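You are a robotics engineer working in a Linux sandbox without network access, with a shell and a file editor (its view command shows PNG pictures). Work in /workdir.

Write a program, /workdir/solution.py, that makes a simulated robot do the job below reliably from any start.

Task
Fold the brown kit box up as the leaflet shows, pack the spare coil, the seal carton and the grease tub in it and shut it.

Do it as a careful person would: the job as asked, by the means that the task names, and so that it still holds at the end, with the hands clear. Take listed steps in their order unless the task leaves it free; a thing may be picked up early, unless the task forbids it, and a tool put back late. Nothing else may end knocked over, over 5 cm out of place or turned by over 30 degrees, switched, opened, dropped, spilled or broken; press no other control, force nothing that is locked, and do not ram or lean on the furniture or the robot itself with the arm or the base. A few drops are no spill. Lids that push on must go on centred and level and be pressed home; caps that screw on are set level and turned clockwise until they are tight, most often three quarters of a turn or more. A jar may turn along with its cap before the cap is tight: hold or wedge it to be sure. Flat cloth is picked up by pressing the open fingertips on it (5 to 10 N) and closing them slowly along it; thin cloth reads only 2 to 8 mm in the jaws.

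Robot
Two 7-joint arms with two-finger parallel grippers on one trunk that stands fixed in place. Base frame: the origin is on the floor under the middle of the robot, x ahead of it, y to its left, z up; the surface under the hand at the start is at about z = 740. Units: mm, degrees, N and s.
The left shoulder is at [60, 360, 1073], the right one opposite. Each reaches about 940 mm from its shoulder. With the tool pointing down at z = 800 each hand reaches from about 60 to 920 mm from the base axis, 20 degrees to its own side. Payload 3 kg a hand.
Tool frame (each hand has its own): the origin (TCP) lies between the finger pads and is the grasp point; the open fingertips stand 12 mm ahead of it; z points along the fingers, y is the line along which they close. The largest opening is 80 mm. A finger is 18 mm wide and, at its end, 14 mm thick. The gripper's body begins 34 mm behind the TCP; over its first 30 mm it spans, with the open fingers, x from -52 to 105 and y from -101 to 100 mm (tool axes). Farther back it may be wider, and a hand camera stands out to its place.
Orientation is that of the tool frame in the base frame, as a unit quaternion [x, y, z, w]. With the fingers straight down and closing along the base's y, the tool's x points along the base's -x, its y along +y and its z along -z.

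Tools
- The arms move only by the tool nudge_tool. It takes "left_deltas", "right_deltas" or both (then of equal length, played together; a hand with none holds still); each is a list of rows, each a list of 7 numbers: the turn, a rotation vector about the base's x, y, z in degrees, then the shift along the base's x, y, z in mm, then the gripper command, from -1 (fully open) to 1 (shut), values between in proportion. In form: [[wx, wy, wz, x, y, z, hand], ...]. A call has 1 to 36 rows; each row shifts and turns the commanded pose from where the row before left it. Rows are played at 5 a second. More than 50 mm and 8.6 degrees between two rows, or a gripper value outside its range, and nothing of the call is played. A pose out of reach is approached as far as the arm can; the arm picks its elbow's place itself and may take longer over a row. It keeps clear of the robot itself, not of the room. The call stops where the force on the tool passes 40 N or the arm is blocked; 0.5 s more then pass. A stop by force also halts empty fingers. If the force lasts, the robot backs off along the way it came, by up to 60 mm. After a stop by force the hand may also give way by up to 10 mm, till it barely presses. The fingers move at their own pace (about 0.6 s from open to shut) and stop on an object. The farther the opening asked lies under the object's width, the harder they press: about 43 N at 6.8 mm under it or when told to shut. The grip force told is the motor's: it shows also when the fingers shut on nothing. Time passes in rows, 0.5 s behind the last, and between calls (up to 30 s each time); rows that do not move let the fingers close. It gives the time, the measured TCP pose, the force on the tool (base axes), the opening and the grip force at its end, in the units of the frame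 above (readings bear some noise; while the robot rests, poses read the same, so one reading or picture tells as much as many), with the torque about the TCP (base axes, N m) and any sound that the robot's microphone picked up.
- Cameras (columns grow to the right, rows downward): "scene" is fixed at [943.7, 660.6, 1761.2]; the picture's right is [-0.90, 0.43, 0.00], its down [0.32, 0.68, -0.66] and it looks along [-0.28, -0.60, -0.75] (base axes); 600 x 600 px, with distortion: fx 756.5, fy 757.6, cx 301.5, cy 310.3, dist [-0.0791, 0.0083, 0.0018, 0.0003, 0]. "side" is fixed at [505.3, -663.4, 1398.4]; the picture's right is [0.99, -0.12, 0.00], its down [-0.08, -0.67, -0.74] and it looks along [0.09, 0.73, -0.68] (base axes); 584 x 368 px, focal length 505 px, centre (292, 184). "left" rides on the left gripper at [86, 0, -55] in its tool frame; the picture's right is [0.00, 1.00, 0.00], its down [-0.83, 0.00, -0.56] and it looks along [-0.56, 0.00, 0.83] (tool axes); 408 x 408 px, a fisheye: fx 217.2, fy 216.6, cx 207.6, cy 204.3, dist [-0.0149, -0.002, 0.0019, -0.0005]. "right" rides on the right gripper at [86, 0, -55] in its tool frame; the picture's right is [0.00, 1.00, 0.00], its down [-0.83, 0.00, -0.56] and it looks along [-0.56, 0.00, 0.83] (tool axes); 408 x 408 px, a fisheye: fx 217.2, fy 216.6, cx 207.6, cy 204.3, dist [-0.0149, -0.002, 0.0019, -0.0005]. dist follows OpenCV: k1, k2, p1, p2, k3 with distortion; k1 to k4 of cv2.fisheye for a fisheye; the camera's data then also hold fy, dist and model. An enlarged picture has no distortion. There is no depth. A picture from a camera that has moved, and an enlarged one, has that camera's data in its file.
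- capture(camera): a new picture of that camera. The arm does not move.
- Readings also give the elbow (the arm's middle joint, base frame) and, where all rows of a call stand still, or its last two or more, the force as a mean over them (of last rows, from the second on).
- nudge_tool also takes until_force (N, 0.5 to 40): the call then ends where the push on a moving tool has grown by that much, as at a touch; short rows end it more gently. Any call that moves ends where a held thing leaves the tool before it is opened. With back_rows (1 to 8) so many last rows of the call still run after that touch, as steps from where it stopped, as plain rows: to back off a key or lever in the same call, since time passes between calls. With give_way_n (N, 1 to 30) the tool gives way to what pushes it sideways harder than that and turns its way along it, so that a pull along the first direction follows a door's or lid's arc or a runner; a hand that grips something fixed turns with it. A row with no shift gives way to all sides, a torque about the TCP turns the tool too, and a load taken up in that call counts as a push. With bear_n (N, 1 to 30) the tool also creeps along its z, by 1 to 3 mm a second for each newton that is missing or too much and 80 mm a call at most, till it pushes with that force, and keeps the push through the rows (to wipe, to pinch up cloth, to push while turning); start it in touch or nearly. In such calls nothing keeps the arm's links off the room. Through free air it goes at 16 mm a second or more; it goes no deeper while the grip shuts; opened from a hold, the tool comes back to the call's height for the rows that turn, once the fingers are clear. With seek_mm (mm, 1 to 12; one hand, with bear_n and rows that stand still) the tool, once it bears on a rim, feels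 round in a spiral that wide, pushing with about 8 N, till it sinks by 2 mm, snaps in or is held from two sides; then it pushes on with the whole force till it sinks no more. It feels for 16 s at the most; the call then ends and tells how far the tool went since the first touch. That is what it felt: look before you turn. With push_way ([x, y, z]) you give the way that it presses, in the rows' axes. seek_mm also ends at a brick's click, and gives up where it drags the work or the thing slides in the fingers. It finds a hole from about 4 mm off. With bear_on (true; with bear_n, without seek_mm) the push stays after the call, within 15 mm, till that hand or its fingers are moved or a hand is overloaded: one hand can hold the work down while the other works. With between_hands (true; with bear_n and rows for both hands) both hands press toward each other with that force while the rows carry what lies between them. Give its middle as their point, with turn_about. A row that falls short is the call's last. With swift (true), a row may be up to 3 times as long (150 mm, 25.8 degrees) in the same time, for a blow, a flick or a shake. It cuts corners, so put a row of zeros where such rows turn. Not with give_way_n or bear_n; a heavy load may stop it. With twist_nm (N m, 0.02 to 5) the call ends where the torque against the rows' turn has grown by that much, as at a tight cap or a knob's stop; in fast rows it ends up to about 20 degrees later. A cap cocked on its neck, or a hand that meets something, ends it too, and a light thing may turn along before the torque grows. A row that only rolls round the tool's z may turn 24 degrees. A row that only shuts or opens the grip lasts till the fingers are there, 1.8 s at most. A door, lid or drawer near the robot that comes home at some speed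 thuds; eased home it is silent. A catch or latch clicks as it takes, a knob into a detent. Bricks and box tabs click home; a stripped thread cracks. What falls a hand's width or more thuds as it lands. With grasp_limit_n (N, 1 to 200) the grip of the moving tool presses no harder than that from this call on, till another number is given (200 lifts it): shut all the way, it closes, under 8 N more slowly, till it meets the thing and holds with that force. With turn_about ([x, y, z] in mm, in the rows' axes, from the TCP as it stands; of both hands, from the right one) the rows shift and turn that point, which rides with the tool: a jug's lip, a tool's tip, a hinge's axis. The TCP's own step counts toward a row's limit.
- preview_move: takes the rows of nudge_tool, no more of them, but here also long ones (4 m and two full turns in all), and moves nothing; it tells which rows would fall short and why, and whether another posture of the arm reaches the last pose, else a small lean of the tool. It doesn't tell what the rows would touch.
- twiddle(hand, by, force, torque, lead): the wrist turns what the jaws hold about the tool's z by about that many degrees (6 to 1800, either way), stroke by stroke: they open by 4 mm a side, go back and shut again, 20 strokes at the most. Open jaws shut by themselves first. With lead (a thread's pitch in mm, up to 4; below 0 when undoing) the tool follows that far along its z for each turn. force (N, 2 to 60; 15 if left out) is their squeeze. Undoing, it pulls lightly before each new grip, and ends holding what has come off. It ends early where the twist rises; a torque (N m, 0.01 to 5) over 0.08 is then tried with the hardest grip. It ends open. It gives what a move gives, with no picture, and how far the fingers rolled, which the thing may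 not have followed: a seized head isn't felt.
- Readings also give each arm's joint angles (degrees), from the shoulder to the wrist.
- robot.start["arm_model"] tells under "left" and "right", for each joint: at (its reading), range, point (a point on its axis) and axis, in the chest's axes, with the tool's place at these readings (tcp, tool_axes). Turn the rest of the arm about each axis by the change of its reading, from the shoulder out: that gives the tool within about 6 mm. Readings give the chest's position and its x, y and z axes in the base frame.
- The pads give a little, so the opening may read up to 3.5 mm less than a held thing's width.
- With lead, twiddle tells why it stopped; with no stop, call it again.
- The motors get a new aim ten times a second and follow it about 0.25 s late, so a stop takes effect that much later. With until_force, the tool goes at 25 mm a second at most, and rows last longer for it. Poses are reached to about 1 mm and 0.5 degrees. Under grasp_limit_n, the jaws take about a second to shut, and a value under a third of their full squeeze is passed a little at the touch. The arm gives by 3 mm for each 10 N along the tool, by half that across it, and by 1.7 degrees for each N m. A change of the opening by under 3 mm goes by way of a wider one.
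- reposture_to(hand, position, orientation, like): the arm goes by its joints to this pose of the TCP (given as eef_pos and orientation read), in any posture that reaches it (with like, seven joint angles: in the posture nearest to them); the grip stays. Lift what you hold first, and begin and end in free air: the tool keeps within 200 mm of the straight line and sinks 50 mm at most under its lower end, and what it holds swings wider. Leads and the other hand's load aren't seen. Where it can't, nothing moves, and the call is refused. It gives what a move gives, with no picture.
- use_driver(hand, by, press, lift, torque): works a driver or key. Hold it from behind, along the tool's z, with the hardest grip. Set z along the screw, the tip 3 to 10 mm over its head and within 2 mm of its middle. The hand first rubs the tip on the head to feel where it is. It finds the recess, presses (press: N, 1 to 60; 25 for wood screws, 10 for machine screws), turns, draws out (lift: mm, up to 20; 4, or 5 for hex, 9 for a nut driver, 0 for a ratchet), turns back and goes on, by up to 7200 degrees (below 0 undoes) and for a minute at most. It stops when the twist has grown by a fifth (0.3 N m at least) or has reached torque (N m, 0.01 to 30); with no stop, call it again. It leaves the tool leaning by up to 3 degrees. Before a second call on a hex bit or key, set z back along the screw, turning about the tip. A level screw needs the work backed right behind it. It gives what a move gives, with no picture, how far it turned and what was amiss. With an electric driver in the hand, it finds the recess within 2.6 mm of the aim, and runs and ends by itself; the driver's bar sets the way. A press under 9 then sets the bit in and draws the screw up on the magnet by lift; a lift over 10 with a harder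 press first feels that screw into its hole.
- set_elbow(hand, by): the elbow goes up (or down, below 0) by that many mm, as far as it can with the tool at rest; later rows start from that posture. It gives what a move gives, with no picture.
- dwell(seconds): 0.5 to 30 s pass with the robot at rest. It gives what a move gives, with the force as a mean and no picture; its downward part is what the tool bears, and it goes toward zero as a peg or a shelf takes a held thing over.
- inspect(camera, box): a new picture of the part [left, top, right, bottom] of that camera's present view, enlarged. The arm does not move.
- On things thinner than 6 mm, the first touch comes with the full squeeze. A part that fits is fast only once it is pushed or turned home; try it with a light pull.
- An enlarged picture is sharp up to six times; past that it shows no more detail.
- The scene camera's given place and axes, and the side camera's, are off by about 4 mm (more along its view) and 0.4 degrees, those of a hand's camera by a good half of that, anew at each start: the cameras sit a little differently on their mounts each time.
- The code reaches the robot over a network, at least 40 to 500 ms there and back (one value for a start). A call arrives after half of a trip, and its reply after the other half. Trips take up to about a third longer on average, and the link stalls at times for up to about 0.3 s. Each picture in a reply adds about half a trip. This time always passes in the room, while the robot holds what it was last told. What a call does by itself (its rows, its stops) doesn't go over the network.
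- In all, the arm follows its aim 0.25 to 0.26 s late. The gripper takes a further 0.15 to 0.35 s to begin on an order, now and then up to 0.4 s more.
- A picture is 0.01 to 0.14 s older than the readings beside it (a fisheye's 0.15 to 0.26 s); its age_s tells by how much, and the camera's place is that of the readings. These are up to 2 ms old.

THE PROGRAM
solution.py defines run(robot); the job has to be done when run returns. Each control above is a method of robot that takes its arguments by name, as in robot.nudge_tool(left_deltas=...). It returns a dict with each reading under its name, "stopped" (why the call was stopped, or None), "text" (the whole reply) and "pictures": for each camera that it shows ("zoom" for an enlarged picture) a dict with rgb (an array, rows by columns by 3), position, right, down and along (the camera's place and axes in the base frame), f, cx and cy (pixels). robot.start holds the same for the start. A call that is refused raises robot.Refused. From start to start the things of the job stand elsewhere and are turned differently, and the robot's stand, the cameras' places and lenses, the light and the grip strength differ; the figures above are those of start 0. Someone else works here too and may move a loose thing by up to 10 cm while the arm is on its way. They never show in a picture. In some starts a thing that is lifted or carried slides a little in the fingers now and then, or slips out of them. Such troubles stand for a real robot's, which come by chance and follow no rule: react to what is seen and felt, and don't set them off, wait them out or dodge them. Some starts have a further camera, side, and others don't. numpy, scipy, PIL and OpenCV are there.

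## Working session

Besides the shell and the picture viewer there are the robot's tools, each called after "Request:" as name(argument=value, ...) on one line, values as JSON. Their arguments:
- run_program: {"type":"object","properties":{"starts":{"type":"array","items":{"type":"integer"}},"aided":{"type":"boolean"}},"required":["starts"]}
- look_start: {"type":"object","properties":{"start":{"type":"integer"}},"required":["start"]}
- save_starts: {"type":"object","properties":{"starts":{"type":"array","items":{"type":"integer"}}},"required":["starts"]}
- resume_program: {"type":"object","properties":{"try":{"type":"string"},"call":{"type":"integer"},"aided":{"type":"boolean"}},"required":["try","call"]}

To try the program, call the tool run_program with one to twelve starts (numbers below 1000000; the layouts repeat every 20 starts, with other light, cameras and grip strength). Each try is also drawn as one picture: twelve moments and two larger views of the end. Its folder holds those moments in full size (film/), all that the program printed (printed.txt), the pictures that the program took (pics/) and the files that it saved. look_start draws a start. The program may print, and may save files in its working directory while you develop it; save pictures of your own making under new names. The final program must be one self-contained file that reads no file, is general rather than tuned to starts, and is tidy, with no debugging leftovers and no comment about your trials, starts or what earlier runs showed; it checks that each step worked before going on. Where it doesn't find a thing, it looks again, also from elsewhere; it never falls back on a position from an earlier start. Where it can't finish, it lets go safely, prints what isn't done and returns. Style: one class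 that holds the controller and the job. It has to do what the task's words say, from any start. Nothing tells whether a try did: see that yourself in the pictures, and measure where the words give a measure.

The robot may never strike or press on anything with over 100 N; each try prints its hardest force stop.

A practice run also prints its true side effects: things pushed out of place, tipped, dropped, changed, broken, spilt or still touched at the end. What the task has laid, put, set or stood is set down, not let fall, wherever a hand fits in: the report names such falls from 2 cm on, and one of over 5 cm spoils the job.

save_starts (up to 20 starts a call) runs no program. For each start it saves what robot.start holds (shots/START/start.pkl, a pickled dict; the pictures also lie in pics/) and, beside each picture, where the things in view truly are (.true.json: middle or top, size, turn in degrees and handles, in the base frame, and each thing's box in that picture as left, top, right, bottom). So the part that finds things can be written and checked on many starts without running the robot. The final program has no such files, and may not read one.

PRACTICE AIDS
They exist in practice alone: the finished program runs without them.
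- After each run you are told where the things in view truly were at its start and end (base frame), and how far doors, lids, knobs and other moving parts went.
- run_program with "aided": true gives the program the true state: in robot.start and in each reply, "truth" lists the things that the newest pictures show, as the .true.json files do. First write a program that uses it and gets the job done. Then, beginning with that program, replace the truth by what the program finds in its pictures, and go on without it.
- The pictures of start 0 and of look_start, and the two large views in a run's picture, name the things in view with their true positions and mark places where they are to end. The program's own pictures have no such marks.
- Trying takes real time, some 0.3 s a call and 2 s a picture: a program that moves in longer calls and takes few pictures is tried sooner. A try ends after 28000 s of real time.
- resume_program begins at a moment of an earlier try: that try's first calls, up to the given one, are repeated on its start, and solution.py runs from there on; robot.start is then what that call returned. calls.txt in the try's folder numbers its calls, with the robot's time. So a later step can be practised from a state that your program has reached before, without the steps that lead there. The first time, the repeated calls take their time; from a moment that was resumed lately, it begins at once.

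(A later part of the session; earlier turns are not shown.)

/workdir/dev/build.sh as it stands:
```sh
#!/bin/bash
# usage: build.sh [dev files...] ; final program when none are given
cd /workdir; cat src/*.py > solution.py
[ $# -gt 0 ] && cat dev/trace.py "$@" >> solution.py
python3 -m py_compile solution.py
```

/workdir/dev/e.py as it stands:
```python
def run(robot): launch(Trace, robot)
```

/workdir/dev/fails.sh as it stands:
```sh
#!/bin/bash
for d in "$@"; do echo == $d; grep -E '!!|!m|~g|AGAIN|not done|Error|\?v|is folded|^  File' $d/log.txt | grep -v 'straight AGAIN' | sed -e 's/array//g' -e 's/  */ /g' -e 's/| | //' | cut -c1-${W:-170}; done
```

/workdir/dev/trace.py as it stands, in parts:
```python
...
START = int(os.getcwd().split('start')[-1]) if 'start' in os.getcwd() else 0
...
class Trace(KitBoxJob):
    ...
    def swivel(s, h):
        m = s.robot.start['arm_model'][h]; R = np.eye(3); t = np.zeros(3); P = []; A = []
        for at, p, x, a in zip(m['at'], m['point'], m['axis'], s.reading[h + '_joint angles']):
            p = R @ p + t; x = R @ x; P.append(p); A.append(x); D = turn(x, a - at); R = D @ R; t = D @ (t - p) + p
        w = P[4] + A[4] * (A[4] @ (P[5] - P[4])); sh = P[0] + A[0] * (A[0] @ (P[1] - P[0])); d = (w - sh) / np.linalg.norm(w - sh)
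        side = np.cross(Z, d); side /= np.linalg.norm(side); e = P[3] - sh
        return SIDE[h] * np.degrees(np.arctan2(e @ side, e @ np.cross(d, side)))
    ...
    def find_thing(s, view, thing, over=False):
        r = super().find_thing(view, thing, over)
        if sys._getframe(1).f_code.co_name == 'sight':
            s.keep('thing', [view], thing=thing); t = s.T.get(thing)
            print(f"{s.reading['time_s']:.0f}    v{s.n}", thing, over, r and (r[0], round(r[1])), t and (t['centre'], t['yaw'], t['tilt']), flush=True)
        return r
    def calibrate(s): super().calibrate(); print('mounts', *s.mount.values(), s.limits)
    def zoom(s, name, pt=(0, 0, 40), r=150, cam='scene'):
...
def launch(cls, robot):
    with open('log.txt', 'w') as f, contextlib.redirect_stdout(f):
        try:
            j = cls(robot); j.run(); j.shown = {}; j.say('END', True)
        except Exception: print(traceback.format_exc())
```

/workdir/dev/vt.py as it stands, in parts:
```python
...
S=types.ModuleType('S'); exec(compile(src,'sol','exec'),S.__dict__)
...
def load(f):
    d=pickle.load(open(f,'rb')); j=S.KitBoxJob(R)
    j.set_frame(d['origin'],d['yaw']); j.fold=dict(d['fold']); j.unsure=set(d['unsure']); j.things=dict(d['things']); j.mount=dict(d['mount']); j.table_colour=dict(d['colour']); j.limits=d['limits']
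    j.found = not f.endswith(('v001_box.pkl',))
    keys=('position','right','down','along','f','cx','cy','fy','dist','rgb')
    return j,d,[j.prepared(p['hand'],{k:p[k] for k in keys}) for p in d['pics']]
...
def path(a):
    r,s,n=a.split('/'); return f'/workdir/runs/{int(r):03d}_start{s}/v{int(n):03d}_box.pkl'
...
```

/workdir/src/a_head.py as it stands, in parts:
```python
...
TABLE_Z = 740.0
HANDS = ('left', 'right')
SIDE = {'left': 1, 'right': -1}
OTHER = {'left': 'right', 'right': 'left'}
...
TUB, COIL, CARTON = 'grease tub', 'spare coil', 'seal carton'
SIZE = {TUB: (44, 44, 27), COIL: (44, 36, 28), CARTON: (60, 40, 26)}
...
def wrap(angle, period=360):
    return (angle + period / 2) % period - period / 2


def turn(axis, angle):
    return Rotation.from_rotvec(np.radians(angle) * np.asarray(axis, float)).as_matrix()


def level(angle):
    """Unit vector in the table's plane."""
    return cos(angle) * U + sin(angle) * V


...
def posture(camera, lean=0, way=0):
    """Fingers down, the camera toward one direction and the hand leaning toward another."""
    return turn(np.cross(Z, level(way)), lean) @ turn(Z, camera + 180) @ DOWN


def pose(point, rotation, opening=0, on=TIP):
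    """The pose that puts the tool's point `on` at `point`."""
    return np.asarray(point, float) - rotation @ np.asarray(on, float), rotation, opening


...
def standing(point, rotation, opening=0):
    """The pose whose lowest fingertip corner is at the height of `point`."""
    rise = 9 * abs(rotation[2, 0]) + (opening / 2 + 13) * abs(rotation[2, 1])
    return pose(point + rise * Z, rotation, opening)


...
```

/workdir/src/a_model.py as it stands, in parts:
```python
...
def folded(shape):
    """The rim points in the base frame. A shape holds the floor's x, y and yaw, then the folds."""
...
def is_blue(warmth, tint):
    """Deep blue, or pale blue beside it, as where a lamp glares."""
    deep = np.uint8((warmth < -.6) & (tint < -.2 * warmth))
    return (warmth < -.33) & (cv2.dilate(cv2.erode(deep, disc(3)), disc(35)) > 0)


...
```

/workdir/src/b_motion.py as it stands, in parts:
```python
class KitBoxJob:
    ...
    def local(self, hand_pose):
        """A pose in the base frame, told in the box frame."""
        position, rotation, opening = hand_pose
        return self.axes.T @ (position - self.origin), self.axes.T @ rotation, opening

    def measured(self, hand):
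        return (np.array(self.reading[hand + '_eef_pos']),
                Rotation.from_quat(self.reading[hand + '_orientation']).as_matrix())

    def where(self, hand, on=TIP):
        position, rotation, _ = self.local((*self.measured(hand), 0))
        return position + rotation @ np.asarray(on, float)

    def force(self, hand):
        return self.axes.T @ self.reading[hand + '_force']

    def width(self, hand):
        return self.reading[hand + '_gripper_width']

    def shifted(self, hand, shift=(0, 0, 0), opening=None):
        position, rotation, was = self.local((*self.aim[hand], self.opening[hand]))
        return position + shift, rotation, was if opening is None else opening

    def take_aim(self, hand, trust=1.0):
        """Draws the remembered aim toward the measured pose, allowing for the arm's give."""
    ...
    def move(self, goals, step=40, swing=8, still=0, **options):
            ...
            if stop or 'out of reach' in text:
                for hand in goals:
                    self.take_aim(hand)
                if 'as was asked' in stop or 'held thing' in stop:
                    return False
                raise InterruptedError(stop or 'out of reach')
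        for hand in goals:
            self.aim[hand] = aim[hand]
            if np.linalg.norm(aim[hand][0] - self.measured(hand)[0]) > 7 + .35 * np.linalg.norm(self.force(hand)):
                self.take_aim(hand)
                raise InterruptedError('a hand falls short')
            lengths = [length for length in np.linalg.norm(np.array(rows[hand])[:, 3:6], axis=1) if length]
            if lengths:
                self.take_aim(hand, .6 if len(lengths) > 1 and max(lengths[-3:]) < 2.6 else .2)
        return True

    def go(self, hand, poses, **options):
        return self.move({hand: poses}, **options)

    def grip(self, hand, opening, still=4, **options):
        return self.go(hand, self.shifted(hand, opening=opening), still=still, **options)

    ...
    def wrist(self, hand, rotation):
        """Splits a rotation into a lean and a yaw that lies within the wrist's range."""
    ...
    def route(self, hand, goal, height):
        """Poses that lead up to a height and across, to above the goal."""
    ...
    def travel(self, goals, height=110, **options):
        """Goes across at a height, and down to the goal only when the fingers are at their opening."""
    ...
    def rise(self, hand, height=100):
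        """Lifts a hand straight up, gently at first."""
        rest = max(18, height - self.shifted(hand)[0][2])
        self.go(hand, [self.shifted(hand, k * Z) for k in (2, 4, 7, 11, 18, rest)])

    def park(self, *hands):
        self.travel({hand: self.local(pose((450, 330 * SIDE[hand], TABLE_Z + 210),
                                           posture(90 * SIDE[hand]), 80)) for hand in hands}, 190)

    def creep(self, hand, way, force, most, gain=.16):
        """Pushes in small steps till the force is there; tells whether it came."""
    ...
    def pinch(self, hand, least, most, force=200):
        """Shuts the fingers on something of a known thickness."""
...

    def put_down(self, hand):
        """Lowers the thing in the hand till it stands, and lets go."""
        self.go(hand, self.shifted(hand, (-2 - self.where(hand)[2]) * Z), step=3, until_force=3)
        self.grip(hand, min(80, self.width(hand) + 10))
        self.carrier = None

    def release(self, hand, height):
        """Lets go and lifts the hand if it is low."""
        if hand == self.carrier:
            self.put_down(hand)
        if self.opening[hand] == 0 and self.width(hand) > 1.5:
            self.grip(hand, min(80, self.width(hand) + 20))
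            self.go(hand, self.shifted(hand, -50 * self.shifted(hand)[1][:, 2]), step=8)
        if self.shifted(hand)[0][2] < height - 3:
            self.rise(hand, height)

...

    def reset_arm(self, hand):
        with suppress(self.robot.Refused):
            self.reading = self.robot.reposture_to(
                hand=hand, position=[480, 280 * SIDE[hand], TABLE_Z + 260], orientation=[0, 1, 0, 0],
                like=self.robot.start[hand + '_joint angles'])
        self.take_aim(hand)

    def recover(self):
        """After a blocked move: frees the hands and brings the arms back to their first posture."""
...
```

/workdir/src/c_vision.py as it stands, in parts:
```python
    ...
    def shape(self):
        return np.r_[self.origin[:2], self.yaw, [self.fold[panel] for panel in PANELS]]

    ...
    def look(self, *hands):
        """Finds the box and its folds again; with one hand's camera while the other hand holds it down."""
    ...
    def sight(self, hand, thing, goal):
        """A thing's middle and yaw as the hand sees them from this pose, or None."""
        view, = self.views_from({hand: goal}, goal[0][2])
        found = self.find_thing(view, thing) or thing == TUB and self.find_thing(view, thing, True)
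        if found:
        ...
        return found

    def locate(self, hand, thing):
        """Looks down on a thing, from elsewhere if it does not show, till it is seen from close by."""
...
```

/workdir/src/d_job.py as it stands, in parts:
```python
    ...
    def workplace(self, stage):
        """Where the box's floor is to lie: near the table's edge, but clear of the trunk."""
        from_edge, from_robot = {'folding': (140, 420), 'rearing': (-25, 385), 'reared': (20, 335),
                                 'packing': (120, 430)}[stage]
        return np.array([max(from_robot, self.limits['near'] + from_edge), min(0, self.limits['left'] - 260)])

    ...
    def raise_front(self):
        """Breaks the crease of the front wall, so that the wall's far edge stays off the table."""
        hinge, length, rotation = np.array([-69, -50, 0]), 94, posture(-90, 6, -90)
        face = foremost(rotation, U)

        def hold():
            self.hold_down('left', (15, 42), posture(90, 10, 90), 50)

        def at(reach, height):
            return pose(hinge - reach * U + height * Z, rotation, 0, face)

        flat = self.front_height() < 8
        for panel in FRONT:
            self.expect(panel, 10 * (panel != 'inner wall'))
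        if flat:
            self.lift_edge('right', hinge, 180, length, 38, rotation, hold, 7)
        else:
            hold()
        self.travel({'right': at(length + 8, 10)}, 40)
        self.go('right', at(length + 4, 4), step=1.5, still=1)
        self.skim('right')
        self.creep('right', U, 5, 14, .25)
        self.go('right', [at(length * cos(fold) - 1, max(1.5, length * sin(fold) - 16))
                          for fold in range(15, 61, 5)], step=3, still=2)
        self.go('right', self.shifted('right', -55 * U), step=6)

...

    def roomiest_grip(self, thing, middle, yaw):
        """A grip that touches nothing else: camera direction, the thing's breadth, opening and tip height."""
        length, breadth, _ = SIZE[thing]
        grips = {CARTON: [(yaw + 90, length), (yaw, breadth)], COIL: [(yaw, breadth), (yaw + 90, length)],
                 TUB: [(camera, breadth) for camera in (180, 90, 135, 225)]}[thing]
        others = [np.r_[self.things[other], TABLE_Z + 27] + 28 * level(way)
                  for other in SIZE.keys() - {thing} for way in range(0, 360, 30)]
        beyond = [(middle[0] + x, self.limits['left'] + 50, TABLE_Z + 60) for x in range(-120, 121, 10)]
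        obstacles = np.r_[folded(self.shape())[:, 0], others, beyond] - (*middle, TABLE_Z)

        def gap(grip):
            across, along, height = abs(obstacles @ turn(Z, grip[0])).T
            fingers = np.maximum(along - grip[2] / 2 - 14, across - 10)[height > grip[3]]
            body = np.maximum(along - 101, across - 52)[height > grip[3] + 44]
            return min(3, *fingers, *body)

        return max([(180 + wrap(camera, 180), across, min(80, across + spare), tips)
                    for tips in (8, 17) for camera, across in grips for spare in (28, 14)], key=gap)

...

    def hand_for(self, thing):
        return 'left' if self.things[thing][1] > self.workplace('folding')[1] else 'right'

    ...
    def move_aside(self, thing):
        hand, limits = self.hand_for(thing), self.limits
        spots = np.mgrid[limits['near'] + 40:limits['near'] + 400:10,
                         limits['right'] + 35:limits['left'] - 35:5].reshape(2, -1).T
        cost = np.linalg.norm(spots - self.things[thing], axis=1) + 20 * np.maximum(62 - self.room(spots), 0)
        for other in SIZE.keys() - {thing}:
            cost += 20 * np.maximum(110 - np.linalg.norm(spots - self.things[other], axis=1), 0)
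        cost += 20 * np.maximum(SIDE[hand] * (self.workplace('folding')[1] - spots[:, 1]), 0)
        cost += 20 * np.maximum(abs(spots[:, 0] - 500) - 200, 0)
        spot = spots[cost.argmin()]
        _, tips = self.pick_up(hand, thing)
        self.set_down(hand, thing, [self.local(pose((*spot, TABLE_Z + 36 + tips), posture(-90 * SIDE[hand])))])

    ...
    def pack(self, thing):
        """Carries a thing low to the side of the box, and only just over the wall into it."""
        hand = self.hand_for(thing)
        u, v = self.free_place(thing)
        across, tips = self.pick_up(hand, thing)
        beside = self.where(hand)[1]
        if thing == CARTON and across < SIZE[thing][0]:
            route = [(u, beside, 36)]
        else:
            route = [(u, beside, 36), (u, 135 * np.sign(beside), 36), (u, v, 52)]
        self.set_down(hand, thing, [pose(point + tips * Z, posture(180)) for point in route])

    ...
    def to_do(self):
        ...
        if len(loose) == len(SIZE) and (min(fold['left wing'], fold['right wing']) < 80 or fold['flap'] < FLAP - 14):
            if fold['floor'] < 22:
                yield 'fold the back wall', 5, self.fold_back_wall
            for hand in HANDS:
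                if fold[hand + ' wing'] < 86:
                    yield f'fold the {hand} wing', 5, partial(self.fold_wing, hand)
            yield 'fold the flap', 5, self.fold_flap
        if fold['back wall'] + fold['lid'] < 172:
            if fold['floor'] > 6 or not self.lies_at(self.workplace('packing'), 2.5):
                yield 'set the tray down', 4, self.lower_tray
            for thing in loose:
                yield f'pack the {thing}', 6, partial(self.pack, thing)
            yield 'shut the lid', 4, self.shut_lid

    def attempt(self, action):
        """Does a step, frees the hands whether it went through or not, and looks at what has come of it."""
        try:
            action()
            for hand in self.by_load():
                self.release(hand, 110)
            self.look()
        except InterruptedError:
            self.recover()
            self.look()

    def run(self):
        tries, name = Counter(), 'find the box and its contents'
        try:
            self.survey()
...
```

```bash
cd /workdir; sed -i 's/deep = np.uint8((warmth < -.6) & (tint < -.2 \* warmth))/deep = np.uint8((warmth < -.5) \& (tint < .12))/; s/return (warmth < -.33) &/return (warmth < -.3) \&/' src/a_model.py; python3 /tmp/t.py | grep -v ^miss | head; cd runs; W=230 ../dev/fails.sh 050_start223 050_start230 050_start238 050_start220| grep -v -E 'has moved|carton AGAIN'; cat ../dev/fk.py
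```

```text
050_start233/v046_thing.pkl seal carton 127 99 0
050_start238/v056_thing.pkl seal carton 129 99 0
seal carton high 57 [0.8 3.3 4.9 0.  0.7 4. ]
seal carton low 57 [ 2.6  3.4 99.   0.   0.7  4. ]
050_start235/v040_box.pkl right [588.6 238.4] [596.0, 212.0, 753.0]
160 67 1
seal carton [[-1.28 -1.16 -1.06 -0.69 -0.48]
 [-0.1  -0.08 -0.06 -0.04 -0.01]]
grease tub [[-0.59 -0.58 -0.55 -0.49 -0.46]
 [ 0.39  0.44  0.54  0.6   0.62]]
== 050_start223
79 !m look:663 out of reachw 1 (row 1: joint 4, 7 at its end (1 is at the shoulder); short by 20.0 mm and 0.0 degrees)[277. 185. 109.] [-251. -143. 208.]sw9,7 d0,1,-0 
110 !m drag_blank:733 stopped in row 7 (right hand): F at[83. 72. 5.] [-44. -67. 5.]sw6,2 d19,3,-0 
332 !m lift_edge:754 stopped in row 4 (left hand): the arm was blocked (arm near the other ar[ -0. 137. 2.]sw-17,8 d0,1,-0 R1,-0,3
337 !m release:403 a hand falls short[ 3. -44. 107.]sw-11,5 d0,1,-0 
349 ## fold the left side AGAIN @414,3,5 sw0,0 d0,1,-0 
739 ## raise the front wall AGAIN @417,3,6 sw-2,44 d0,0,0 
798 !m look:663 out of reachow 1 (row 1: the arm would meet the robot's body; short by 29.0 mm and 0.0 degrees)[ 15. 42. 128.] [-182. -51. 98.]sw2,58 d0,-1,0 
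801 !m release:403 out of reachow 3 (row 3: the arm would meet the robot's body; short by 4.0 mm and 0.0 degrees)[-182. -50. 100.]sw-1,60 d0,-1,0 
802 !m release:403 out of reachow 4 (row 4: the arm would meet the robot's body; short by 4.0 mm and 0.0 degrees)[-182. -50. 102.]sw-1,61 d0,-1,0 
1159 ~g hold_down:375 left [99, 20, 99] [191. 44. 88.] sw15,3
1318 ## pack the spare coil AGAIN @430,-4,-0 sw-0,0 d0,0,0 
1580 ?v v58 n2 0.99 d1,-0,-0 bw=86/87 l=94/95 f=42/85
The box is folded, packed and shut.
== 050_start230
453 !m release:403 a hand falls short[173. -37. 107.]sw5,24 d10,-5,0 
468 ## fold the left front ear AGAIN @512,-7,-0 sw1,0 d-0,-1,0 
517 !m release:403 a hand falls short[173. -37. 108.]sw1,12 d5,-4,0 
532 ## fold the left front ear AGAIN @518,-11,0 sw1,0 d-0,-1,-0 
767 ~g lift_edge:758 right [24, 20, 99] [-165. -51. 37.] sw2,8
769 ~g lift_edge:758 right [12, 12, 99] [-158. -51. 49.] sw2,8
772 ~g lift_edge:758 right [8, 8, 99] [-151. -51. 59.] sw2,9
775 ~g lift_edge:761 right [16, 12, 99] [-179. -50. 59.] sw2,8
808 !m raise_front:872 out of reachow 29 (row 29: the arm would meet the other arm; short by 4.0 mm and 0.0 degrees)[-137. -50. 58.]sw2,9 | wt=13 | d4,-2,1 L2,1,20
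809 !m release:403 out of reachow 4 (row 4: the arm would meet the other arm; short by 4.0 mm and 0.0 degrees)[-138. -50. 64.]sw2,9 d4,-2,1 L2,1,20
814 ~g release:403 right [24, 99, 99] [-137. -51. 97.] sw0,7
829 ## raise the front wall AGAIN @522,-11,1 sw1,0 d0,-1,0 
874 ~g raise_front:872 right [99, 24, 99] [-128. -51. 65.] sw7,2
The box is folded, packed and shut.
== 050_start238
359 !m look:663 out of reachow 5 (row 5: the arm would meet the other arm; short by 6.0 mm and 7.0 degrees)[ 5. -144. 161.]sw-18,8 d1,-0,-0 L-3,4,24
373 ## fold the right side AGAIN @555,-3,-3 sw2,2 d-1,0,-1 
564 ~g fold_ear:826 left [99, 24, 99] [49. 52. 31.] sw42,3
829 ## raise the front wall AGAIN @559,-9,-2 sw12,7 d-1,-0,-0 
1176 ?v v36 n2 0.88 d-2,1,-1 rs=101/90
1176 ## fold the left wing AGAIN @432,-7,1 sw-14,-10 d-2,1,-1 
1347 !m lift_edge:758 stopped in row 4 (left hand): F at [ 199. -111. 24.]sw26,28 | fl=35 rw=0 | d-0,5,-1 
1352 !m release:403 a hand falls short[203. 58. 109.]sw25,26 d-0,5,-1 
1366 ## fold the right wing AGAIN @433,-4,1 sw-1,-1 d-2,1,-1 
1528 ## fold the flap AGAIN @434,-4,1 sw-1,-3 d-1,1,-1 
1587 ## fold the flap AGAIN @435,-3,1 sw-1,-3 d-1,1,-1 
1841 !! a finger lands on the seal carton w=80.2,80.0 d-2,-0,-1 
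1952 !m swing_lid:1105 out of reachow 13 (row 13: the arm is stretched; short by 16.0 mm and 5.0 degrees)[-56. 82. 156.] [229. -9. 158.]sw-1,17 d-1,0,-1 
1967 ## shut the lid AGAIN @529,-2,1 sw1,1 d-1,0,-1 
1973 !m swing_lid:1105 out of reachow 13 (row 13: the arm is stretched; short by 12.0 mm and 4.0 degrees)[-58. 82. 157.] [230. -8. 155.]sw0,15 d-1,0,-1 
1974 !m release:403 out of reachow 6 (row 6: the arm is stretched; short by 8.0 mm and 0.0 degrees)[229. -10. 180.]sw0,11 d-1,0,-1 
The job is not done. Could not shut the lid, nor do what follows it: too many.
== 050_start220
310 ## fold the left back ear AGAIN @491,6,4 sw3,1 d1,0,0 
768 ## fold the back wall AGAIN @373,0,0 sw-14,-16 d1,-0,-0 
871 ~g overfold:778 left [4, 4, 99] [199. 63. 9.] sw-32,20
936 !m look:663 out of reachow 3 (row 3: the arm would meet the other arm; short by 33.0 mm and 0.0 degrees)[ 198. -129. 126.]sw-31,19 d2,2,-0 L-5,4,22
954 ## fold the right wing AGAIN @376,0,0 sw-1,0 d0,1,-0 
1056 ## fold the flap AGAIN @375,2,-0 sw-0,-11 d0,1,0 
1282 !m swing_lid:1105 out of reachw 1 (row 1: joint 7 at its end (1 is at the shoulder); short by 31.0 mm and 0.0 degrees)[-57. 82. 157.] [237. -1. 130.]sw1,24 d-1,-0,0 
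1297 ## shut the lid AGAIN @475,5,-0 sw-0,-0 d-1,-1,0 
1405 ?v v46 n2 0.99 d1,-0,0 bw=87/87 l=94/95 f=87/84 lfe=78/90
The box is folded, packed and shut.
import pickle,numpy as np
from scipy.spatial.transform import Rotation as Rot
np.set_printoptions(precision=1,suppress=True,linewidth=200)
st=pickle.load(open('/workdir/shots/0/start.pkl','rb'))
AM=st['arm_model']
def fk(h,q):
    m=AM[h]; J=[dict(at=a,point=np.array(p),axis=np.array(x)) for a,p,x in zip(m['at'],m['point'],m['axis'])]; R=np.eye(3); t=np.zeros(3); pts=[]; ax=[]
    for j,a in zip(J,q):
        p=R@j['point']+t; x=R@j['axis']; pts.append(p); ax.append(x)
        D=Rot.from_rotvec(x*np.radians(a-j['at'])).as_matrix(); R=D@R; t=D@(t-p)+p
    c=np.array([0,0,1072.9])
    return np.array(pts)+c,np.array(ax),R@m['tcp']+t+c,R@np.array(m['tool_axes']).T
if __name__=='__main__':
    for q in ([6.6,30.1,37.3,142.3,-55.3,21.8,8.4],[3.4,23.2,38.1,138.9,-67.2,26.6,15.8]):
        P,A,t,R=fk('right',q); print(P,t)
```

```bash
cd /workdir; python3 - <<'E'
import json,glob,pickle
st=pickle.load(open('shots/0/start.pkl','rb')); print([k for k in st], st['arm_model']['left']['point'][:2])
t=json.load(open(glob.glob('shots/0/pics/*scene*.true.json')[0])); t=t if isinstance(t,list) else t.get('things',t)
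print([x['name'] for x in t])
for s in range(20):
    t=json.load(open(glob.glob(f'shots/{s}/pics/*scene*.true.json')[0])); t=t if isinstance(t,list) else t.get('things',t)
    print(s,[(x['name'][:9],x.get('centre'),x.get('size'),x.get('yaw')) for x in t if 'leaf' in x['name'] or x['name']=='brown kit box'], pickle.load(open(f'shots/{s}/start.pkl','rb'))['chest position'])
E
grep -h mounts runs/050_*/log.txt runs/047*/log.txt | sed 's/.*{//; s/np.float64//g' | tr '\n' ' '
```

```text
['stopped', 'text', 'time_s', 'left_eef_pos', 'left_orientation', 'left_force', 'left_wrist_torque', 'left_gripper_width', 'left_grasp_force', 'left_joint angles', 'left_elbow', 'right_eef_pos', 'right_orientation', 'right_force', 'right_wrist_torque', 'right_gripper_width', 'right_grasp_force', 'right_joint angles', 'right_elbow', 'chest position', 'chest axes', 'pictures', 'arm_model'] [[60.0, 360.0, 0.0], [60.0, 360.0, 0.0]]
['brown kit box', 'spare coil', 'brown kit box inside', 'seal carton', 'grease tub', 'brown kit box right side', 'brown kit box right back ear', 'brown kit box right front ear', 'brown kit box right lid wing', 'locating ring', 'sprue bush', 'brown kit box left front ear', 'brown kit box back wall', 'brown kit box left side', 'spacer block', 'lifting eye']
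0 [('brown kit', [551.0, -33.0, 741.0], [163.0, 138.0, 3.0], -101.0)] [0.0, 0.0, 1072.9]
1 [('brown kit', [390.0, -89.0, 741.0], [163.0, 138.0, 3.0], -114.0)] [-0.0, -0.0, 1072.9]
2 [('brown kit', [473.0, -91.0, 741.0], [163.0, 138.0, 3.0], -87.0)] [0.2, -0.1, 1073.1]
3 [('brown kit', [412.0, -26.0, 741.0], [163.0, 138.0, 3.0], -23.0)] [-0.2, 0.2, 1073.0]
4 [('brown kit', [573.0, 26.0, 741.0], [163.0, 138.0, 3.0], -104.0)] [0.0, 0.0, 1073.0]
5 [('brown kit', [458.0, -85.0, 741.0], [163.0, 138.0, 3.0], -102.0), ('leaflet', [858.0, -210.0, 873.0], [420.0, 193.0, 265.0], -89.0)] [-0.1, 0.0, 1073.0]
6 [('brown kit', [501.0, -19.0, 741.0], [163.0, 138.0, 3.0], -81.0)] [-0.2, -0.0, 1073.1]
7 [('brown kit', [469.0, 36.0, 741.0], [163.0, 138.0, 3.0], -83.0)] [-0.1, -0.0, 1073.0]
8 [('brown kit', [548.0, 43.0, 741.0], [163.0, 138.0, 3.0], -120.0)] [0.2, -0.1, 1072.9]
9 [('brown kit', [448.0, -30.0, 741.0], [163.0, 138.0, 3.0], -119.0)] [-0.1, 0.0, 1073.0]
10 [('brown kit', [515.0, -59.0, 741.0], [163.0, 138.0, 3.0], -95.0)] [-0.1, 0.0, 1073.1]
11 [('brown kit', [622.0, -6.0, 741.0], [163.0, 138.0, 3.0], -156.0)] [-0.0, -0.0, 1072.9]
12 [('brown kit', [478.0, 80.0, 741.0], [163.0, 138.0, 3.0], -84.0)] [0.0, 0.0, 1073.1]
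13 [('brown kit', [588.0, -136.0, 741.0], [163.0, 138.0, 3.0], -88.0)] [-0.1, -0.1, 1073.1]
14 [('brown kit', [589.0, 60.0, 741.0], [163.0, 138.0, 3.0], -110.0)] [-0.1, 0.1, 1072.9]
15 [('brown kit', [464.0, -97.0, 741.0], [163.0, 138.0, 3.0], -78.0)] [-0.1, 0.1, 1073.0]
16 [('brown kit', [399.0, -71.0, 741.0], [163.0, 138.0, 3.0], -125.0)] [-0.1, 0.0, 1073.1]
17 [('brown kit', [480.0, -23.0, 741.0], [163.0, 138.0, 3.0], -87.0)] [-0.1, 0.2, 1072.9]
18 [('brown kit', [707.0, -101.0, 741.0], [163.0, 138.0, 3.0], 87.0)] [0.0, 0.0, 1073.0]
19 [('brown kit', [547.0, -63.0, 741.0], [163.0, 138.0, 3.0], -103.0)] [0.1, 0.2, 1072.8]
'near': (354.0), 'right': (-290.0), 'left': (350.0)} 'near': (258.0), 'right': (-290.0), 'left': (350.0)} 'near': (354.0), 'right': (-334.0), 'left': (298.0)} 'near': (358.0), 'right': (-386.0), 'left': (254.0)} 'near': (354.0), 'right': (-290.0), 'left': (346.0)} 'near': (262.0), 'right': (-342.0), 'left': (298.0)} 'near': (406.0), 'right': (-430.0), 'left': (202.0)} 'near': (306.0), 'right': (-386.0), 'left': (250.0)} 'near': (250.0), 'right': (-390.0), 'left': (254.0)} 'near': (302.0), 'right': (-338.0), 'left': (302.0)} 'near': (406.0), 'right': (-390.0), 'left': (254.0)} 'near': (250.0), 'right': (-430.0), 'left': (202.0)} 'near': (258.0), 'right': (-382.0), 'left': (250.0)} 'near': (258.0), 'right': (-286.0), 'left': (350.0)} 'near': (354.0), 'right': (-338.0), 'left': (302.0)} 'near': (254.0), 'right': (-426.0), 'left': (198.0)} 'near': (254.0), 'right': (-386.0), 'left': (250.0)} 'near': (306.0), 'right': (-334.0), 'left': (302.0)} 'near': (358.0), 'right': (-290.0), 'left': (350.0)} 'near': (410.0), 'right': (-430.0), 'left': (202.0)} 'near': (358.0), 'right': (-290.0), 'left': (350.0)} 'near': (410.0), 'right': (-386.0), 'left': (242.0)} 'near':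 (410.0), 'right': (-386.0), 'left': (242.0)} 'near': (410.0), 'right': (-386.0), 'left': (242.0)} 'near': (354.0), 'right': (-390.0), 'left': (254.0)} 
```

```bash
cd /workdir; cp -r src dev/src_050; python3 - <<'E'
def sub(p,*pairs):
    s=open(p).read()
    for a,b in pairs:
        assert s.count(a)==1,(a,s.count(a)); s=s.replace(a,b)
    open(p,'w').write(s)
sub('src/b_motion.py',
('''            if np.linalg.norm(aim[hand][0] - self.measured(hand)[0]) > 7 + .35 * np.linalg.norm(self.force(hand)):
                self.take_aim(hand)
                raise InterruptedError('a hand falls short')
            lengths = [length for length in np.linalg.norm(np.array(rows[hand])[:, 3:6], axis=1) if length]
''','''            lengths = [length for length in np.linalg.norm(np.array(rows[hand])[:, 3:6], axis=1) if length]
            slack = 7 + .35 * np.linalg.norm(self.force(hand)) + .15 * sum(lengths[-1:])
            if np.linalg.norm(aim[hand][0] - self.measured(hand)[0]) > slack:
                self.take_aim(hand)
                raise InterruptedError('a hand falls short')
'''),
('''    def put_down(self, hand):
        """Lowers the thing in the hand till it stands, and lets go."""
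        self.go(hand, self.shifted(hand, (-2 - self.where(hand)[2]) * Z), step=3, until_force=3)
        self.grip(hand, min(80, self.width(hand) + 10))
        self.carrier = None
''','''    def touch_down(self, hand):
        """Lowers a hand till it, or the thing in it, meets something; tells the height of its fingertips."""
        self.go(hand, self.shifted(hand, (-2 - self.where(hand)[2]) * Z), step=3, until_force=3)
        return self.where(hand)[2]

    def let_go(self, hand):
        self.grip(hand, min(80, self.width(hand) + 10))
        self.carrier = None
'''),
('''            self.put_down(hand)
''','''            self.touch_down(hand)
            self.let_go(hand)
'''),
('''    def reset_arm(self, hand):
''','''    def elbow_aside(self, hand):
        """How far the elbow has strayed from the upright plane through shoulder and wrist."""
        shoulder = np.add(self.reading['chest position'], self.robot.start['arm_model'][hand]['point'][0])
        position, rotation = self.measured(hand)
        normal = np.cross(position - 200 * rotation[:, 2] - shoulder, Z)
        return abs((self.reading[hand + '_elbow'] - shoulder) @ normal) / np.linalg.norm(normal)

    def reset_arm(self, hand):
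'''))
sub('src/d_job.py',
("'folding': (140, 420)","'folding': (140, 430)"),("'packing': (120, 430)","'packing': (95, 430)"),
("self.workplace('packing'), 2.5)","self.workplace('packing'), 1.5)"),
("np.array([-69, -50, 0]), 94, posture(-90, 6, -90)","np.array([-69, -52, 0]), 94, posture(-90, 10, -90)"),
('''        except InterruptedError:
            self.recover()
            self.look()
''','''        except InterruptedError:
            self.recover()
            self.look()
        for hand in HANDS:
            if self.elbow_aside(hand) > 35:
                self.reset_arm(hand)
'''))
s=open('src/d_job.py').read()
a=s.index('    def roomiest_grip'); b=s.index('    def hand_for')
s=s[:a]+'''    def surroundings(self, thing):
        """Points of the box, of the other things and of what may stand beyond the line, from a thing's foot."""
        foot = np.r_[self.things[thing], TABLE_Z]
        others = [np.r_[self.things[other], TABLE_Z + 27] + 28 * level(way)
                  for other in SIZE.keys() - {thing} for way in range(0, 360, 30)]
        beyond = [(foot[0] + x, self.limits['left'] + 50, TABLE_Z + 60) for x in range(-120, 121, 10)]
        return np.r_[folded(self.shape())[:, 0], others, beyond] - foot

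    def roomiest_grip(self, thing, yaw):
        """The gap around the best grip, and its camera direction, span, opening and tip height."""
        length, breadth, _ = SIZE[thing]
        grips = {CARTON: [(yaw + 90, length), (yaw, breadth)], COIL: [(yaw, breadth), (yaw + 90, length)],
                 TUB: [(camera, breadth) for camera in (180, 90, 135, 225)]}[thing]
        points = self.surroundings(thing)

        def gap(grip):
            across, along, height = abs(points @ turn(Z, grip[0])).T
            fingers = np.maximum(along - grip[2] / 2 - 14, across - 10)[height > grip[3]]
            body = np.maximum(along - 101, across - 52)[height > grip[3] + 44]
            return min(3, *fingers, *body)

        best = max([(180 + wrap(camera, 180), span, min(80, span + spare), tips)
                    for tips in (8, 17) for camera, span in grips for spare in (28, 14)], key=gap)
        return gap(best), *best

    def draw_clear(self, hand, thing):
        """Presses on a thing that stands too close to others for a grip, and draws it away from them."""
        points = self.surroundings(thing)
        points = points[points[:, 2] > 8, :2]
        x, y = -np.linalg.norm(points, axis=1) ** -4 @ points
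        way, start = np.degrees(np.arctan2(y, x)), self.things[thing]
        end = np.clip(start + 50 * level(way)[:2], np.add((self.limits['near'], self.limits['right']), 30),
                      (np.inf, self.limits['left'] - 15))
        self.travel({hand: self.local(standing(np.r_[start, TABLE_Z + 55],
                                               posture(180 + wrap(way, 180), 12, way)))}, 150)
        self.touch_down(hand)
        self.creep(hand, -Z, 5, 8, .3)
        self.go(hand, self.shifted(hand, np.r_[end - start, 0] @ self.axes), step=4, still=2)
        self.rise(hand, 130)
        self.things[thing] = end

    def pick_up(self, hand, thing):
        """Grips a thing and lifts it a little; tells its span there, and how high it is held."""
        self.park(OTHER[hand])
        middle, yaw = self.locate(hand, thing)
        gap, camera, span, opening, tips = self.roomiest_grip(thing, yaw)
        if gap < -2:
            self.draw_clear(hand, thing)
            middle, yaw = self.locate(hand, thing)
            _, camera, span, opening, tips = self.roomiest_grip(thing, yaw)

        def over(height, opening):
            return self.local(pose((*middle, TABLE_Z + height), posture(camera), opening))

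        if not self.sight(hand, thing, over(62, 80)) or np.linalg.norm(self.things[thing] - middle) > 14:
            raise InterruptedError('the ' + thing + ' has moved')
        self.go(hand, over(40, opening), step=8, still=2)
        if not self.go(hand, over(tips, opening), step=5, until_force=8):
            raise InterruptedError('a finger lands on the ' + thing)
        self.pinch(hand, 20, span + 10, 20)
        self.carrier = hand
        self.rise(hand, 48 + tips)
        return span, tips

    def carry(self, hand, thing, route, height=0):
        for goal in route:
            self.travel({hand: goal}, max(height, goal[0][2]), still=2)
            self.things[thing] = self.measured(hand)[0][:2]
            if self.width(hand) < 20:
                self.carrier = None
                raise InterruptedError('the ' + thing + ' has slipped out')

    def set_down(self, hand, thing, route, tips):
        """Stands a thing at the end of a route, or back where it was if it meets something there."""
        home = self.shifted(hand)
        self.carry(hand, thing, route)
        if self.touch_down(hand) > tips + 12:
            self.carry(hand, thing, [*route[-2::-1], home], route[-1][0][2] + 8)
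            self.touch_down(hand)
        self.let_go(hand)
        self.rise(hand, 110)

'''+s[b:]
open('src/d_job.py','w').write(s)
sub('src/d_job.py',
("        self.set_down(hand, thing, [self.local(pose((*spot, TABLE_Z + 36 + tips), posture(-90 * SIDE[hand])))])",
 "        self.set_down(hand, thing, [self.local(pose((*spot, TABLE_Z + 36 + tips), posture(-90 * SIDE[hand])))], tips)"),
("        across, tips = self.pick_up(hand, thing)","        span, tips = self.pick_up(hand, thing)"),
("and across < SIZE[thing][0]","and span < SIZE[thing][0]"),
("posture(180)) for point in route])","posture(180)) for point in route], tips)"))
sub('dev/trace.py',
("    def calibrate(s):","""    def roomiest_grip(s, thing, yaw):
        r = super().roomiest_grip(thing, yaw)
        if r[0] < 3: print('!! gap', thing, np.round(r))
        return r
    def touch_down(s, hand):
        r = super().touch_down(hand); print('!! touch' if r > 21 else 'touch', round(r, 1), round(s.width(hand), 1)); return r
    def reset_arm(s, hand):
        a = s.elbow_aside(hand), s.swivel(hand); super().reset_arm(hand); print('reset', hand, np.round(a), round(s.swivel(hand)))
    def calibrate(s):"""))
E
dev/build.sh dev/e.py; grep -n "chest" runs/050_start220/printed.txt | head -2; python3 - <<'E'
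import sys; sys.path.insert(0,'/workdir/dev')
from vt import *
j,d,v=load('/workdir/runs/050_start231/v041_thing.pkl'); print(j.roomiest_grip(S.TUB,0), j.elbow_aside('left'), j.elbow_aside('right'))
p=j.surroundings(S.TUB); p=p[p[:,2]>8,:2]; x,y=-np.linalg.norm(p,axis=1)**-4@p; print(np.degrees(np.arctan2(y,x)))
import glob
for f in sorted(glob.glob('/workdir/runs/050_*/v*_thing.pkl')):
    j,d,v=load(f)
    if v[0]['position'][2]<900: continue
    r=j.find_thing(v[0],d['thing'])
    if r:
        j.things[d['thing']]=r[0]; g=j.roomiest_grip(d['thing'],r[1])
        if g[0]<3 or g[4]>8: print(f[-28:],d['thing'],np.round(g))
E
```

```text
(np.float64(-4.007715624101971), 225.0, 44, 58, 8) 9.717753069292904 3.229939554895771
-106.2384475238525
/050_start223/v040_thing.pkl spare coil [  3. 203.  36.  64.  17.]
/050_start226/v034_thing.pkl spare coil [  3. 146.  36.  64.  17.]
/050_start231/v041_thing.pkl grease tub [ -4. 225.  44.  58.   8.]
/050_start231/v044_thing.pkl grease tub [ -7. 225.  44.  58.   8.]
/050_start231/v047_thing.pkl grease tub [ -6. 225.  44.  58.   8.]
/050_start231/v050_thing.pkl grease tub [ -6. 225.  44.  58.   8.]
/050_start231/v053_thing.pkl grease tub [ -3. 225.  44.  58.   8.]
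/050_start232/v034_thing.pkl seal carton [  3. 230.  60.  80.  17.]
/050_start233/v048_thing.pkl seal carton [  3. 257.  60.  80.  17.]
```

```bash
cd /workdir; sed -i "s/shoulder = np.add(self.reading\['chest position'\]/shoulder = np.add(self.robot.start['chest position']/" src/b_motion.py; cat > dev/e2.py <<'E'
class T2(Trace):
    done = False
    def set_down(s, hand, thing, route, tips):
        if len(route) == 3 and not s.done and START in (251, 256):
            s.done = True
            if START == 251: route = route[:2] + [(route[2][0] - 14 * Z, *route[2][1:])]
            else: route = route[:2] + [(route[1][0] + 26 * V, *route[1][1:])]; super().set_down(hand, thing, route[:2], tips); s.travel({hand: pose((32, -180, 8), posture(180))}); s.go(hand, pose((32, -147, 8), posture(180)), step=3); s.go(hand, pose((32, -160, 8), posture(180))); return
        super().set_down(hand, thing, route, tips)
def run(robot): launch(T2, robot)
E
dev/build.sh dev/e2.py
```

```text
(no output)
```

Request:
run_program(starts=[241,242,244,245,247,249,254,259,258,251,248,256], aided=true)

```text
start 241: the program ran to its end; ended at 1352 s after 1041 calls; force stops 0; side effects: none; picture: runs/051_start241/film.png
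truly, at the start (base frame, mm): brown kit box middle [390.0, -89.0, 741.0], turned -114.0 degrees; spare coil middle [427.0, 166.0, 754.0], turned -111.0 degrees; brown kit box inside top [391.0, -90.0, 743.0], turned -114.0 degrees; seal carton middle [531.0, 97.0, 753.0], turned -155.0 degrees; grease tub middle [425.0, -312.0, 754.0], turned 148.0 degrees; lifting eye middle [588.0, 257.0, 773.0], turned -90.0 degrees; brown kit box right lid wing middle [514.0, -248.0, 741.0], turned to 0.0 degrees (shut 90.0, open 0.0); return spring middle [588.0, 317.0, 769.0], turned -90.0 degrees; sprue bush middle [528.0, 257.0, 761.0], turned -90.0 degrees; brown kit box right back ear middle [429.0, -220.0, 741.0], turned to 0.0 degrees (shut 90.0, open 0.0); brown kit box lid middle [550.0, -162.0, 741.0], turned to -0.0 degrees (shut 90.0, open 0.0); brown kit box lid flap middle [624.0, -195.0, 741.0], turned to 0.0 degrees (shut 90.0, open 0.0); pin holder middle [558.0, 317.0, 754.0], turned -90.0 degrees; guide pillar middle [528.0, 317.0, 761.0], turned -90.0 degrees; return spring middle [588.0, 377.0, 769.0], turned -90.0 degrees; brown kit box back wall middle [472.0, -127.0, 741.0], turned to -0.0 degrees (shut 90.0, open 0.0)
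truly, at the end (base frame, mm): brown kit box middle [425.0, -63.0, 741.0], turned -90.0 degrees; spare coil middle [464.0, -26.0, 757.0], turned -90.0 degrees; brown kit box inside top [427.0, -63.0, 743.0], turned -90.0 degrees; seal carton middle [400.0, -62.0, 756.0], turned 90.0 degrees; grease tub middle [460.0, -94.0, 756.0], turned 148.0 degrees; brown kit box left lid wing middle [430.0, 14.0, 766.0], turned to 92.3 degrees (shut 90.0, open 0.0); brown kit box right lid wing middle [430.0, -139.0, 766.0], turned to 94.6 degrees (shut 90.0, open 0.0); brown kit box left side middle [425.0, 19.0, 763.0], turned to 89.7 degrees (shut 90.0, open 0.0); brown kit box right side middle [425.0, -144.0, 763.0], turned to 89.6 degrees (shut 90.0, open 0.0); brown kit box left back ear middle [491.0, -5.0, 763.0], turned to 89.3 degrees (shut 90.0, open 0.0); brown kit box right back ear middle [491.0, -120.0, 763.0], turned to 89.3 degrees (shut 90.0, open 0.0); sprue bush middle [528.0, 257.0, 761.0], turned -90.0 degrees; brown kit box lid middle [432.0, -63.0, 782.0], turned to 94.9 degrees (shut 90.0, open 0.0); brown kit box right front ear middle [359.0, -118.0, 763.0], turned to 89.5 degrees (shut 90.0, open 0.0); brown kit box left front ear middle [359.0, -9.0, 763.0], turned to 89.5 degrees (shut 90.0, open 0.0); locating ring middle [438.0, 252.0, 745.0], turned 90.0 degrees
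truly, parts that move: brown kit box right lid wing turns from 90 (shut) to 0 (open) degrees: 0 at the start, 0 to 162.2 on the way, 94.6 at the end; brown kit box right back ear turns from 90 (shut) to 0 (open) degrees: 0 at the start, -65.4 to 147.5 on the way, 89.3 at the end; brown kit box lid turns from 90 (shut) to 0 (open) degrees: -0 at the start, -0.2 to 94.9 on the way, 94.9 at the end; brown kit box lid flap turns from 90 (shut) to 0 (open) degrees: 0 at the start, 0 to 104.3 on the way, 84.6 at the end; brown kit box back wall turns from 90 (shut) to 0 (open) degrees: -0 at the start, -2.7 to 90.6 on the way, 87.2 at the end; brown kit box right side turns from 90 (shut) to 0 (open) degrees: 0 at the start, 0 to 156.6 on the way, 89.6 at the end; brown kit box left back ear turns from 90 (shut) to 0 (open) degrees: 0 at the start, -64.5 to 147.9 on the way, 89.3 at the end; brown kit box left side turns from 90 (shut) to 0 (open) degrees: 0 at the start, 0 to 156.3 on the way, 89.7 at the end

start 242: the program ran to its end; ended at 1347 s after 1003 calls; force stops 0; side effects: none; picture: runs/051_start242/film.png
truly, at the start (base frame, mm): brown kit box middle [473.0, -91.0, 741.0], turned -87.0 degrees; spare coil middle [474.0, 63.0, 754.0], turned 154.0 degrees; brown kit box inside top [475.0, -91.0, 743.0], turned -87.0 degrees; seal carton middle [621.0, 98.0, 753.0], turned 0.0 degrees; grease tub middle [370.0, -325.0, 754.0], turned 88.0 degrees; brown kit box left back ear middle [558.0, 16.0, 741.0], turned to 0.0 degrees (shut 90.0, open 0.0); lifting eye middle [588.0, 307.0, 773.0], turned -90.0 degrees; brown kit box left lid wing middle [647.0, 11.0, 741.0], turned to 0.0 degrees (shut 90.0, open 0.0); sprue bush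 middle [528.0, 307.0, 761.0], turned -90.0 degrees; brown kit box left side middle [468.0, 12.0, 741.0], turned to 0.0 degrees (shut 90.0, open 0.0); brown kit box right side middle [478.0, -194.0, 741.0], turned to 0.0 degrees (shut 90.0, open 0.0); brown kit box right back ear middle [568.0, -190.0, 741.0], turned to 0.0 degrees (shut 90.0, open 0.0); return spring middle [588.0, 367.0, 769.0], turned -90.0 degrees; brown kit box back wall middle [564.0, -87.0, 741.0], turned to -0.0 degrees (shut 90.0, open 0.0); brown kit box lid middle [649.0, -83.0, 741.0], turned to 0.0 degrees (shut 90.0, open 0.0); brown kit box right front ear middle [385.0, -199.0, 741.0], turned to -0.0 degrees (shut 90.0, open 0.0)
truly, at the end (base frame, mm): brown kit box middle [422.0, -9.0, 741.0], turned -92.0 degrees; spare coil middle [460.0, 26.0, 757.0], turned -92.0 degrees; brown kit box inside top [424.0, -9.0, 743.0], turned -92.0 degrees; seal carton middle [399.0, -8.0, 756.0], turned -92.0 degrees; grease tub middle [455.0, -42.0, 756.0], turned 87.0 degrees; brown kit box right lid wing middle [425.0, -85.0, 766.0], turned to 95.2 degrees (shut 90.0, open 0.0); brown kit box right side middle [420.0, -91.0, 763.0], turned to 89.5 degrees (shut 90.0, open 0.0); brown kit box right back ear middle [486.0, -68.0, 763.0], turned to 89.3 degrees (shut 90.0, open 0.0); sprue bush middle [528.0, 307.0, 761.0], turned -90.0 degrees; brown kit box lid middle [429.0, -9.0, 782.0], turned to 94.6 degrees (shut 90.0, open 0.0); brown kit box right front ear middle [355.0, -62.0, 763.0], turned to 89.5 degrees (shut 90.0, open 0.0); lifting eye middle [588.0, 307.0, 773.0], turned -90.0 degrees; brown kit box back wall middle [492.0, -11.0, 763.0], turned to 87.2 degrees (shut 90.0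, open 0.0); guide pillar middle [528.0, 367.0, 761.0], turned -90.0 degrees; locating ring middle [438.0, 302.0, 745.0], turned 90.0 degrees; brown kit box wall top middle [356.0, -7.0, 785.0], turned to 86.1 degrees (shut 90.0, open 0.0)
truly, parts that move: brown kit box left back ear turns from 90 (shut) to 0 (open) degrees: 0 at the start, -56.1 to 148.9 on the way, 89.3 at the end; brown kit box left lid wing turns from 90 (shut) to 0 (open) degrees: 0 at the start, 0 to 161.7 on the way, 92.2 at the end; brown kit box left side turns from 90 (shut) to 0 (open) degrees: 0 at the start, -0.1 to 153.8 on the way, 89.9 at the end; brown kit box right side turns from 90 (shut) to 0 (open) degrees: 0 at the start, 0 to 156.4 on the way, 89.5 at the end; brown kit box right back ear turns from 90 (shut) to 0 (open) degrees: 0 at the start, -64.9 to 147.5 on the way, 89.3 at the end; brown kit box back wall turns from 90 (shut) to 0 (open) degrees: -0 at the start, -2.2 to 90.6 on the way, 87.2 at the end; brown kit box lid turns from 90 (shut) to 0 (open) degrees: 0 at the start, -0.3 to 94.6 on the way, 94.6 at the end; brown kit box right front ear turns from 90 (shut) to 0 (open) degrees: -0 at the start, -64.5 to 146.9 on the way, 89.5 at the end

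start 244: the program ran to its end; ended at 686 s after 421 calls; force stops 0; side effects: none; picture: runs/051_start244/film.png
truly, at the start (base frame, mm): brown kit box middle [573.0, 26.0, 741.0], turned -104.0 degrees; spare coil middle [573.0, 183.0, 754.0], turned 147.0 degrees; brown kit box inside top [575.0, 26.0, 743.0], turned -104.0 degrees; seal carton middle [719.0, 180.0, 753.0], turned -41.0 degrees; grease tub middle [629.0, -245.0, 754.0], turned 106.0 degrees; sprue bush middle [628.0, 357.0, 761.0], turned -90.0 degrees; locating ring middle [538.0, 352.0, 745.0], turned 90.0 degrees; lifting eye middle [688.0, 357.0, 773.0], turned -90.0 degrees; guide pillar middle [628.0, 417.0, 761.0], turned -90.0 degrees; core insert middle [538.0, 415.0, 751.0], turned -90.0 degrees; spacer block middle [443.0, 407.0, 757.0], turned -90.0 degrees; return spring middle [688.0, 417.0, 769.0], turned -90.0 degrees; pin holder middle [658.0, 417.0, 754.0], turned -90.0 degrees; brown kit box left front ear middle [508.0, 149.0, 741.0], turned to -0.0 degrees (shut 90.0, open 0.0); guide pillar middle [628.0, 477.0, 761.0], turned -90.0 degrees; core insert middle [538.0, 477.0, 751.0], turned -90.0 degrees
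truly, at the end (base frame, mm): brown kit box middle [505.0, 2.0, 741.0], turned -89.0 degrees; spare coil middle [621.0, 221.0, 754.0], turned 139.0 degrees; brown kit box inside top [506.0, 2.0, 743.0], turned -89.0 degrees; seal carton middle [515.0, 235.0, 753.0], turned 0.0 degrees; grease tub middle [629.0, -245.0, 754.0], turned 106.0 degrees; locating ring middle [538.0, 352.0, 745.0], turned 90.0 degrees; spacer block middle [443.0, 407.0, 757.0], turned -90.0 degrees; sprue bush middle [628.0, 357.0, 761.0], turned -90.0 degrees; core insert middle [538.0, 415.0, 751.0], turned -90.0 degrees; brown kit box left side middle [503.0, 101.0, 755.0], turned to 37.3 degrees (shut 90.0, open 0.0); brown kit box right front ear middle [418.0, -95.0, 763.0], turned to -33.8 degrees (shut 90.0, open 0.0); brown kit box right side middle [506.0, -79.0, 763.0], turned to 91.1 degrees (shut 90.0, open 0.0); brown kit box left front ear middle [410.0, 99.0, 755.0], turned to 0.1 degrees (shut 90.0, open 0.0); guide pillar middle [628.0, 417.0, 761.0], turned -90.0 degrees; spacer block middle [443.0, 477.0, 757.0], turned -90.0 degrees; lifting eye middle [688.0, 357.0, 773.0], turned -90.0 degrees
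truly, parts that move: brown kit box left front ear turns from 90 (shut) to 0 (open) degrees: -0 at the start, -0 to 0.1 on the way, 0.1 at the end; brown kit box left side turns from 90 (shut) to 0 (open) degrees: 0 at the start, 0 to 68.3 on the way, 37.3 at the end; brown kit box right side turns from 90 (shut) to 0 (open) degrees: 0 at the start, 0 to 156.2 on the way, 91.1 at the end; brown kit box inner wall turns from 90 (shut) to 0 (open) degrees: 0 at the start, 0 to 0 on the way, -0 at the end; brown kit box wall top turns from 90 (shut) to 0 (open) degrees: -0 at the start, -0 to -0 on the way, -0 at the end; brown kit box right front ear turns from 90 (shut) to 0 (open) degrees: -0 at the start, -63.8 to 0.1 on the way, -33.8 at the end; brown kit box front wall turns from 90 (shut) to 0 (open) degrees: -0 at the start, -0 to 0.1 on the way, 0.1 at the end; brown kit box right back ear turns from 90 (shut) to 0 (open) degrees: 0 at the start, -64.3 to 0.2 on the way, -34 at the end

start 245: the program ran to its end; ended at 1706 s after 1049 calls; force stops 1, the hardest at 40 N; side effects: none; picture: runs/051_start245/film.png
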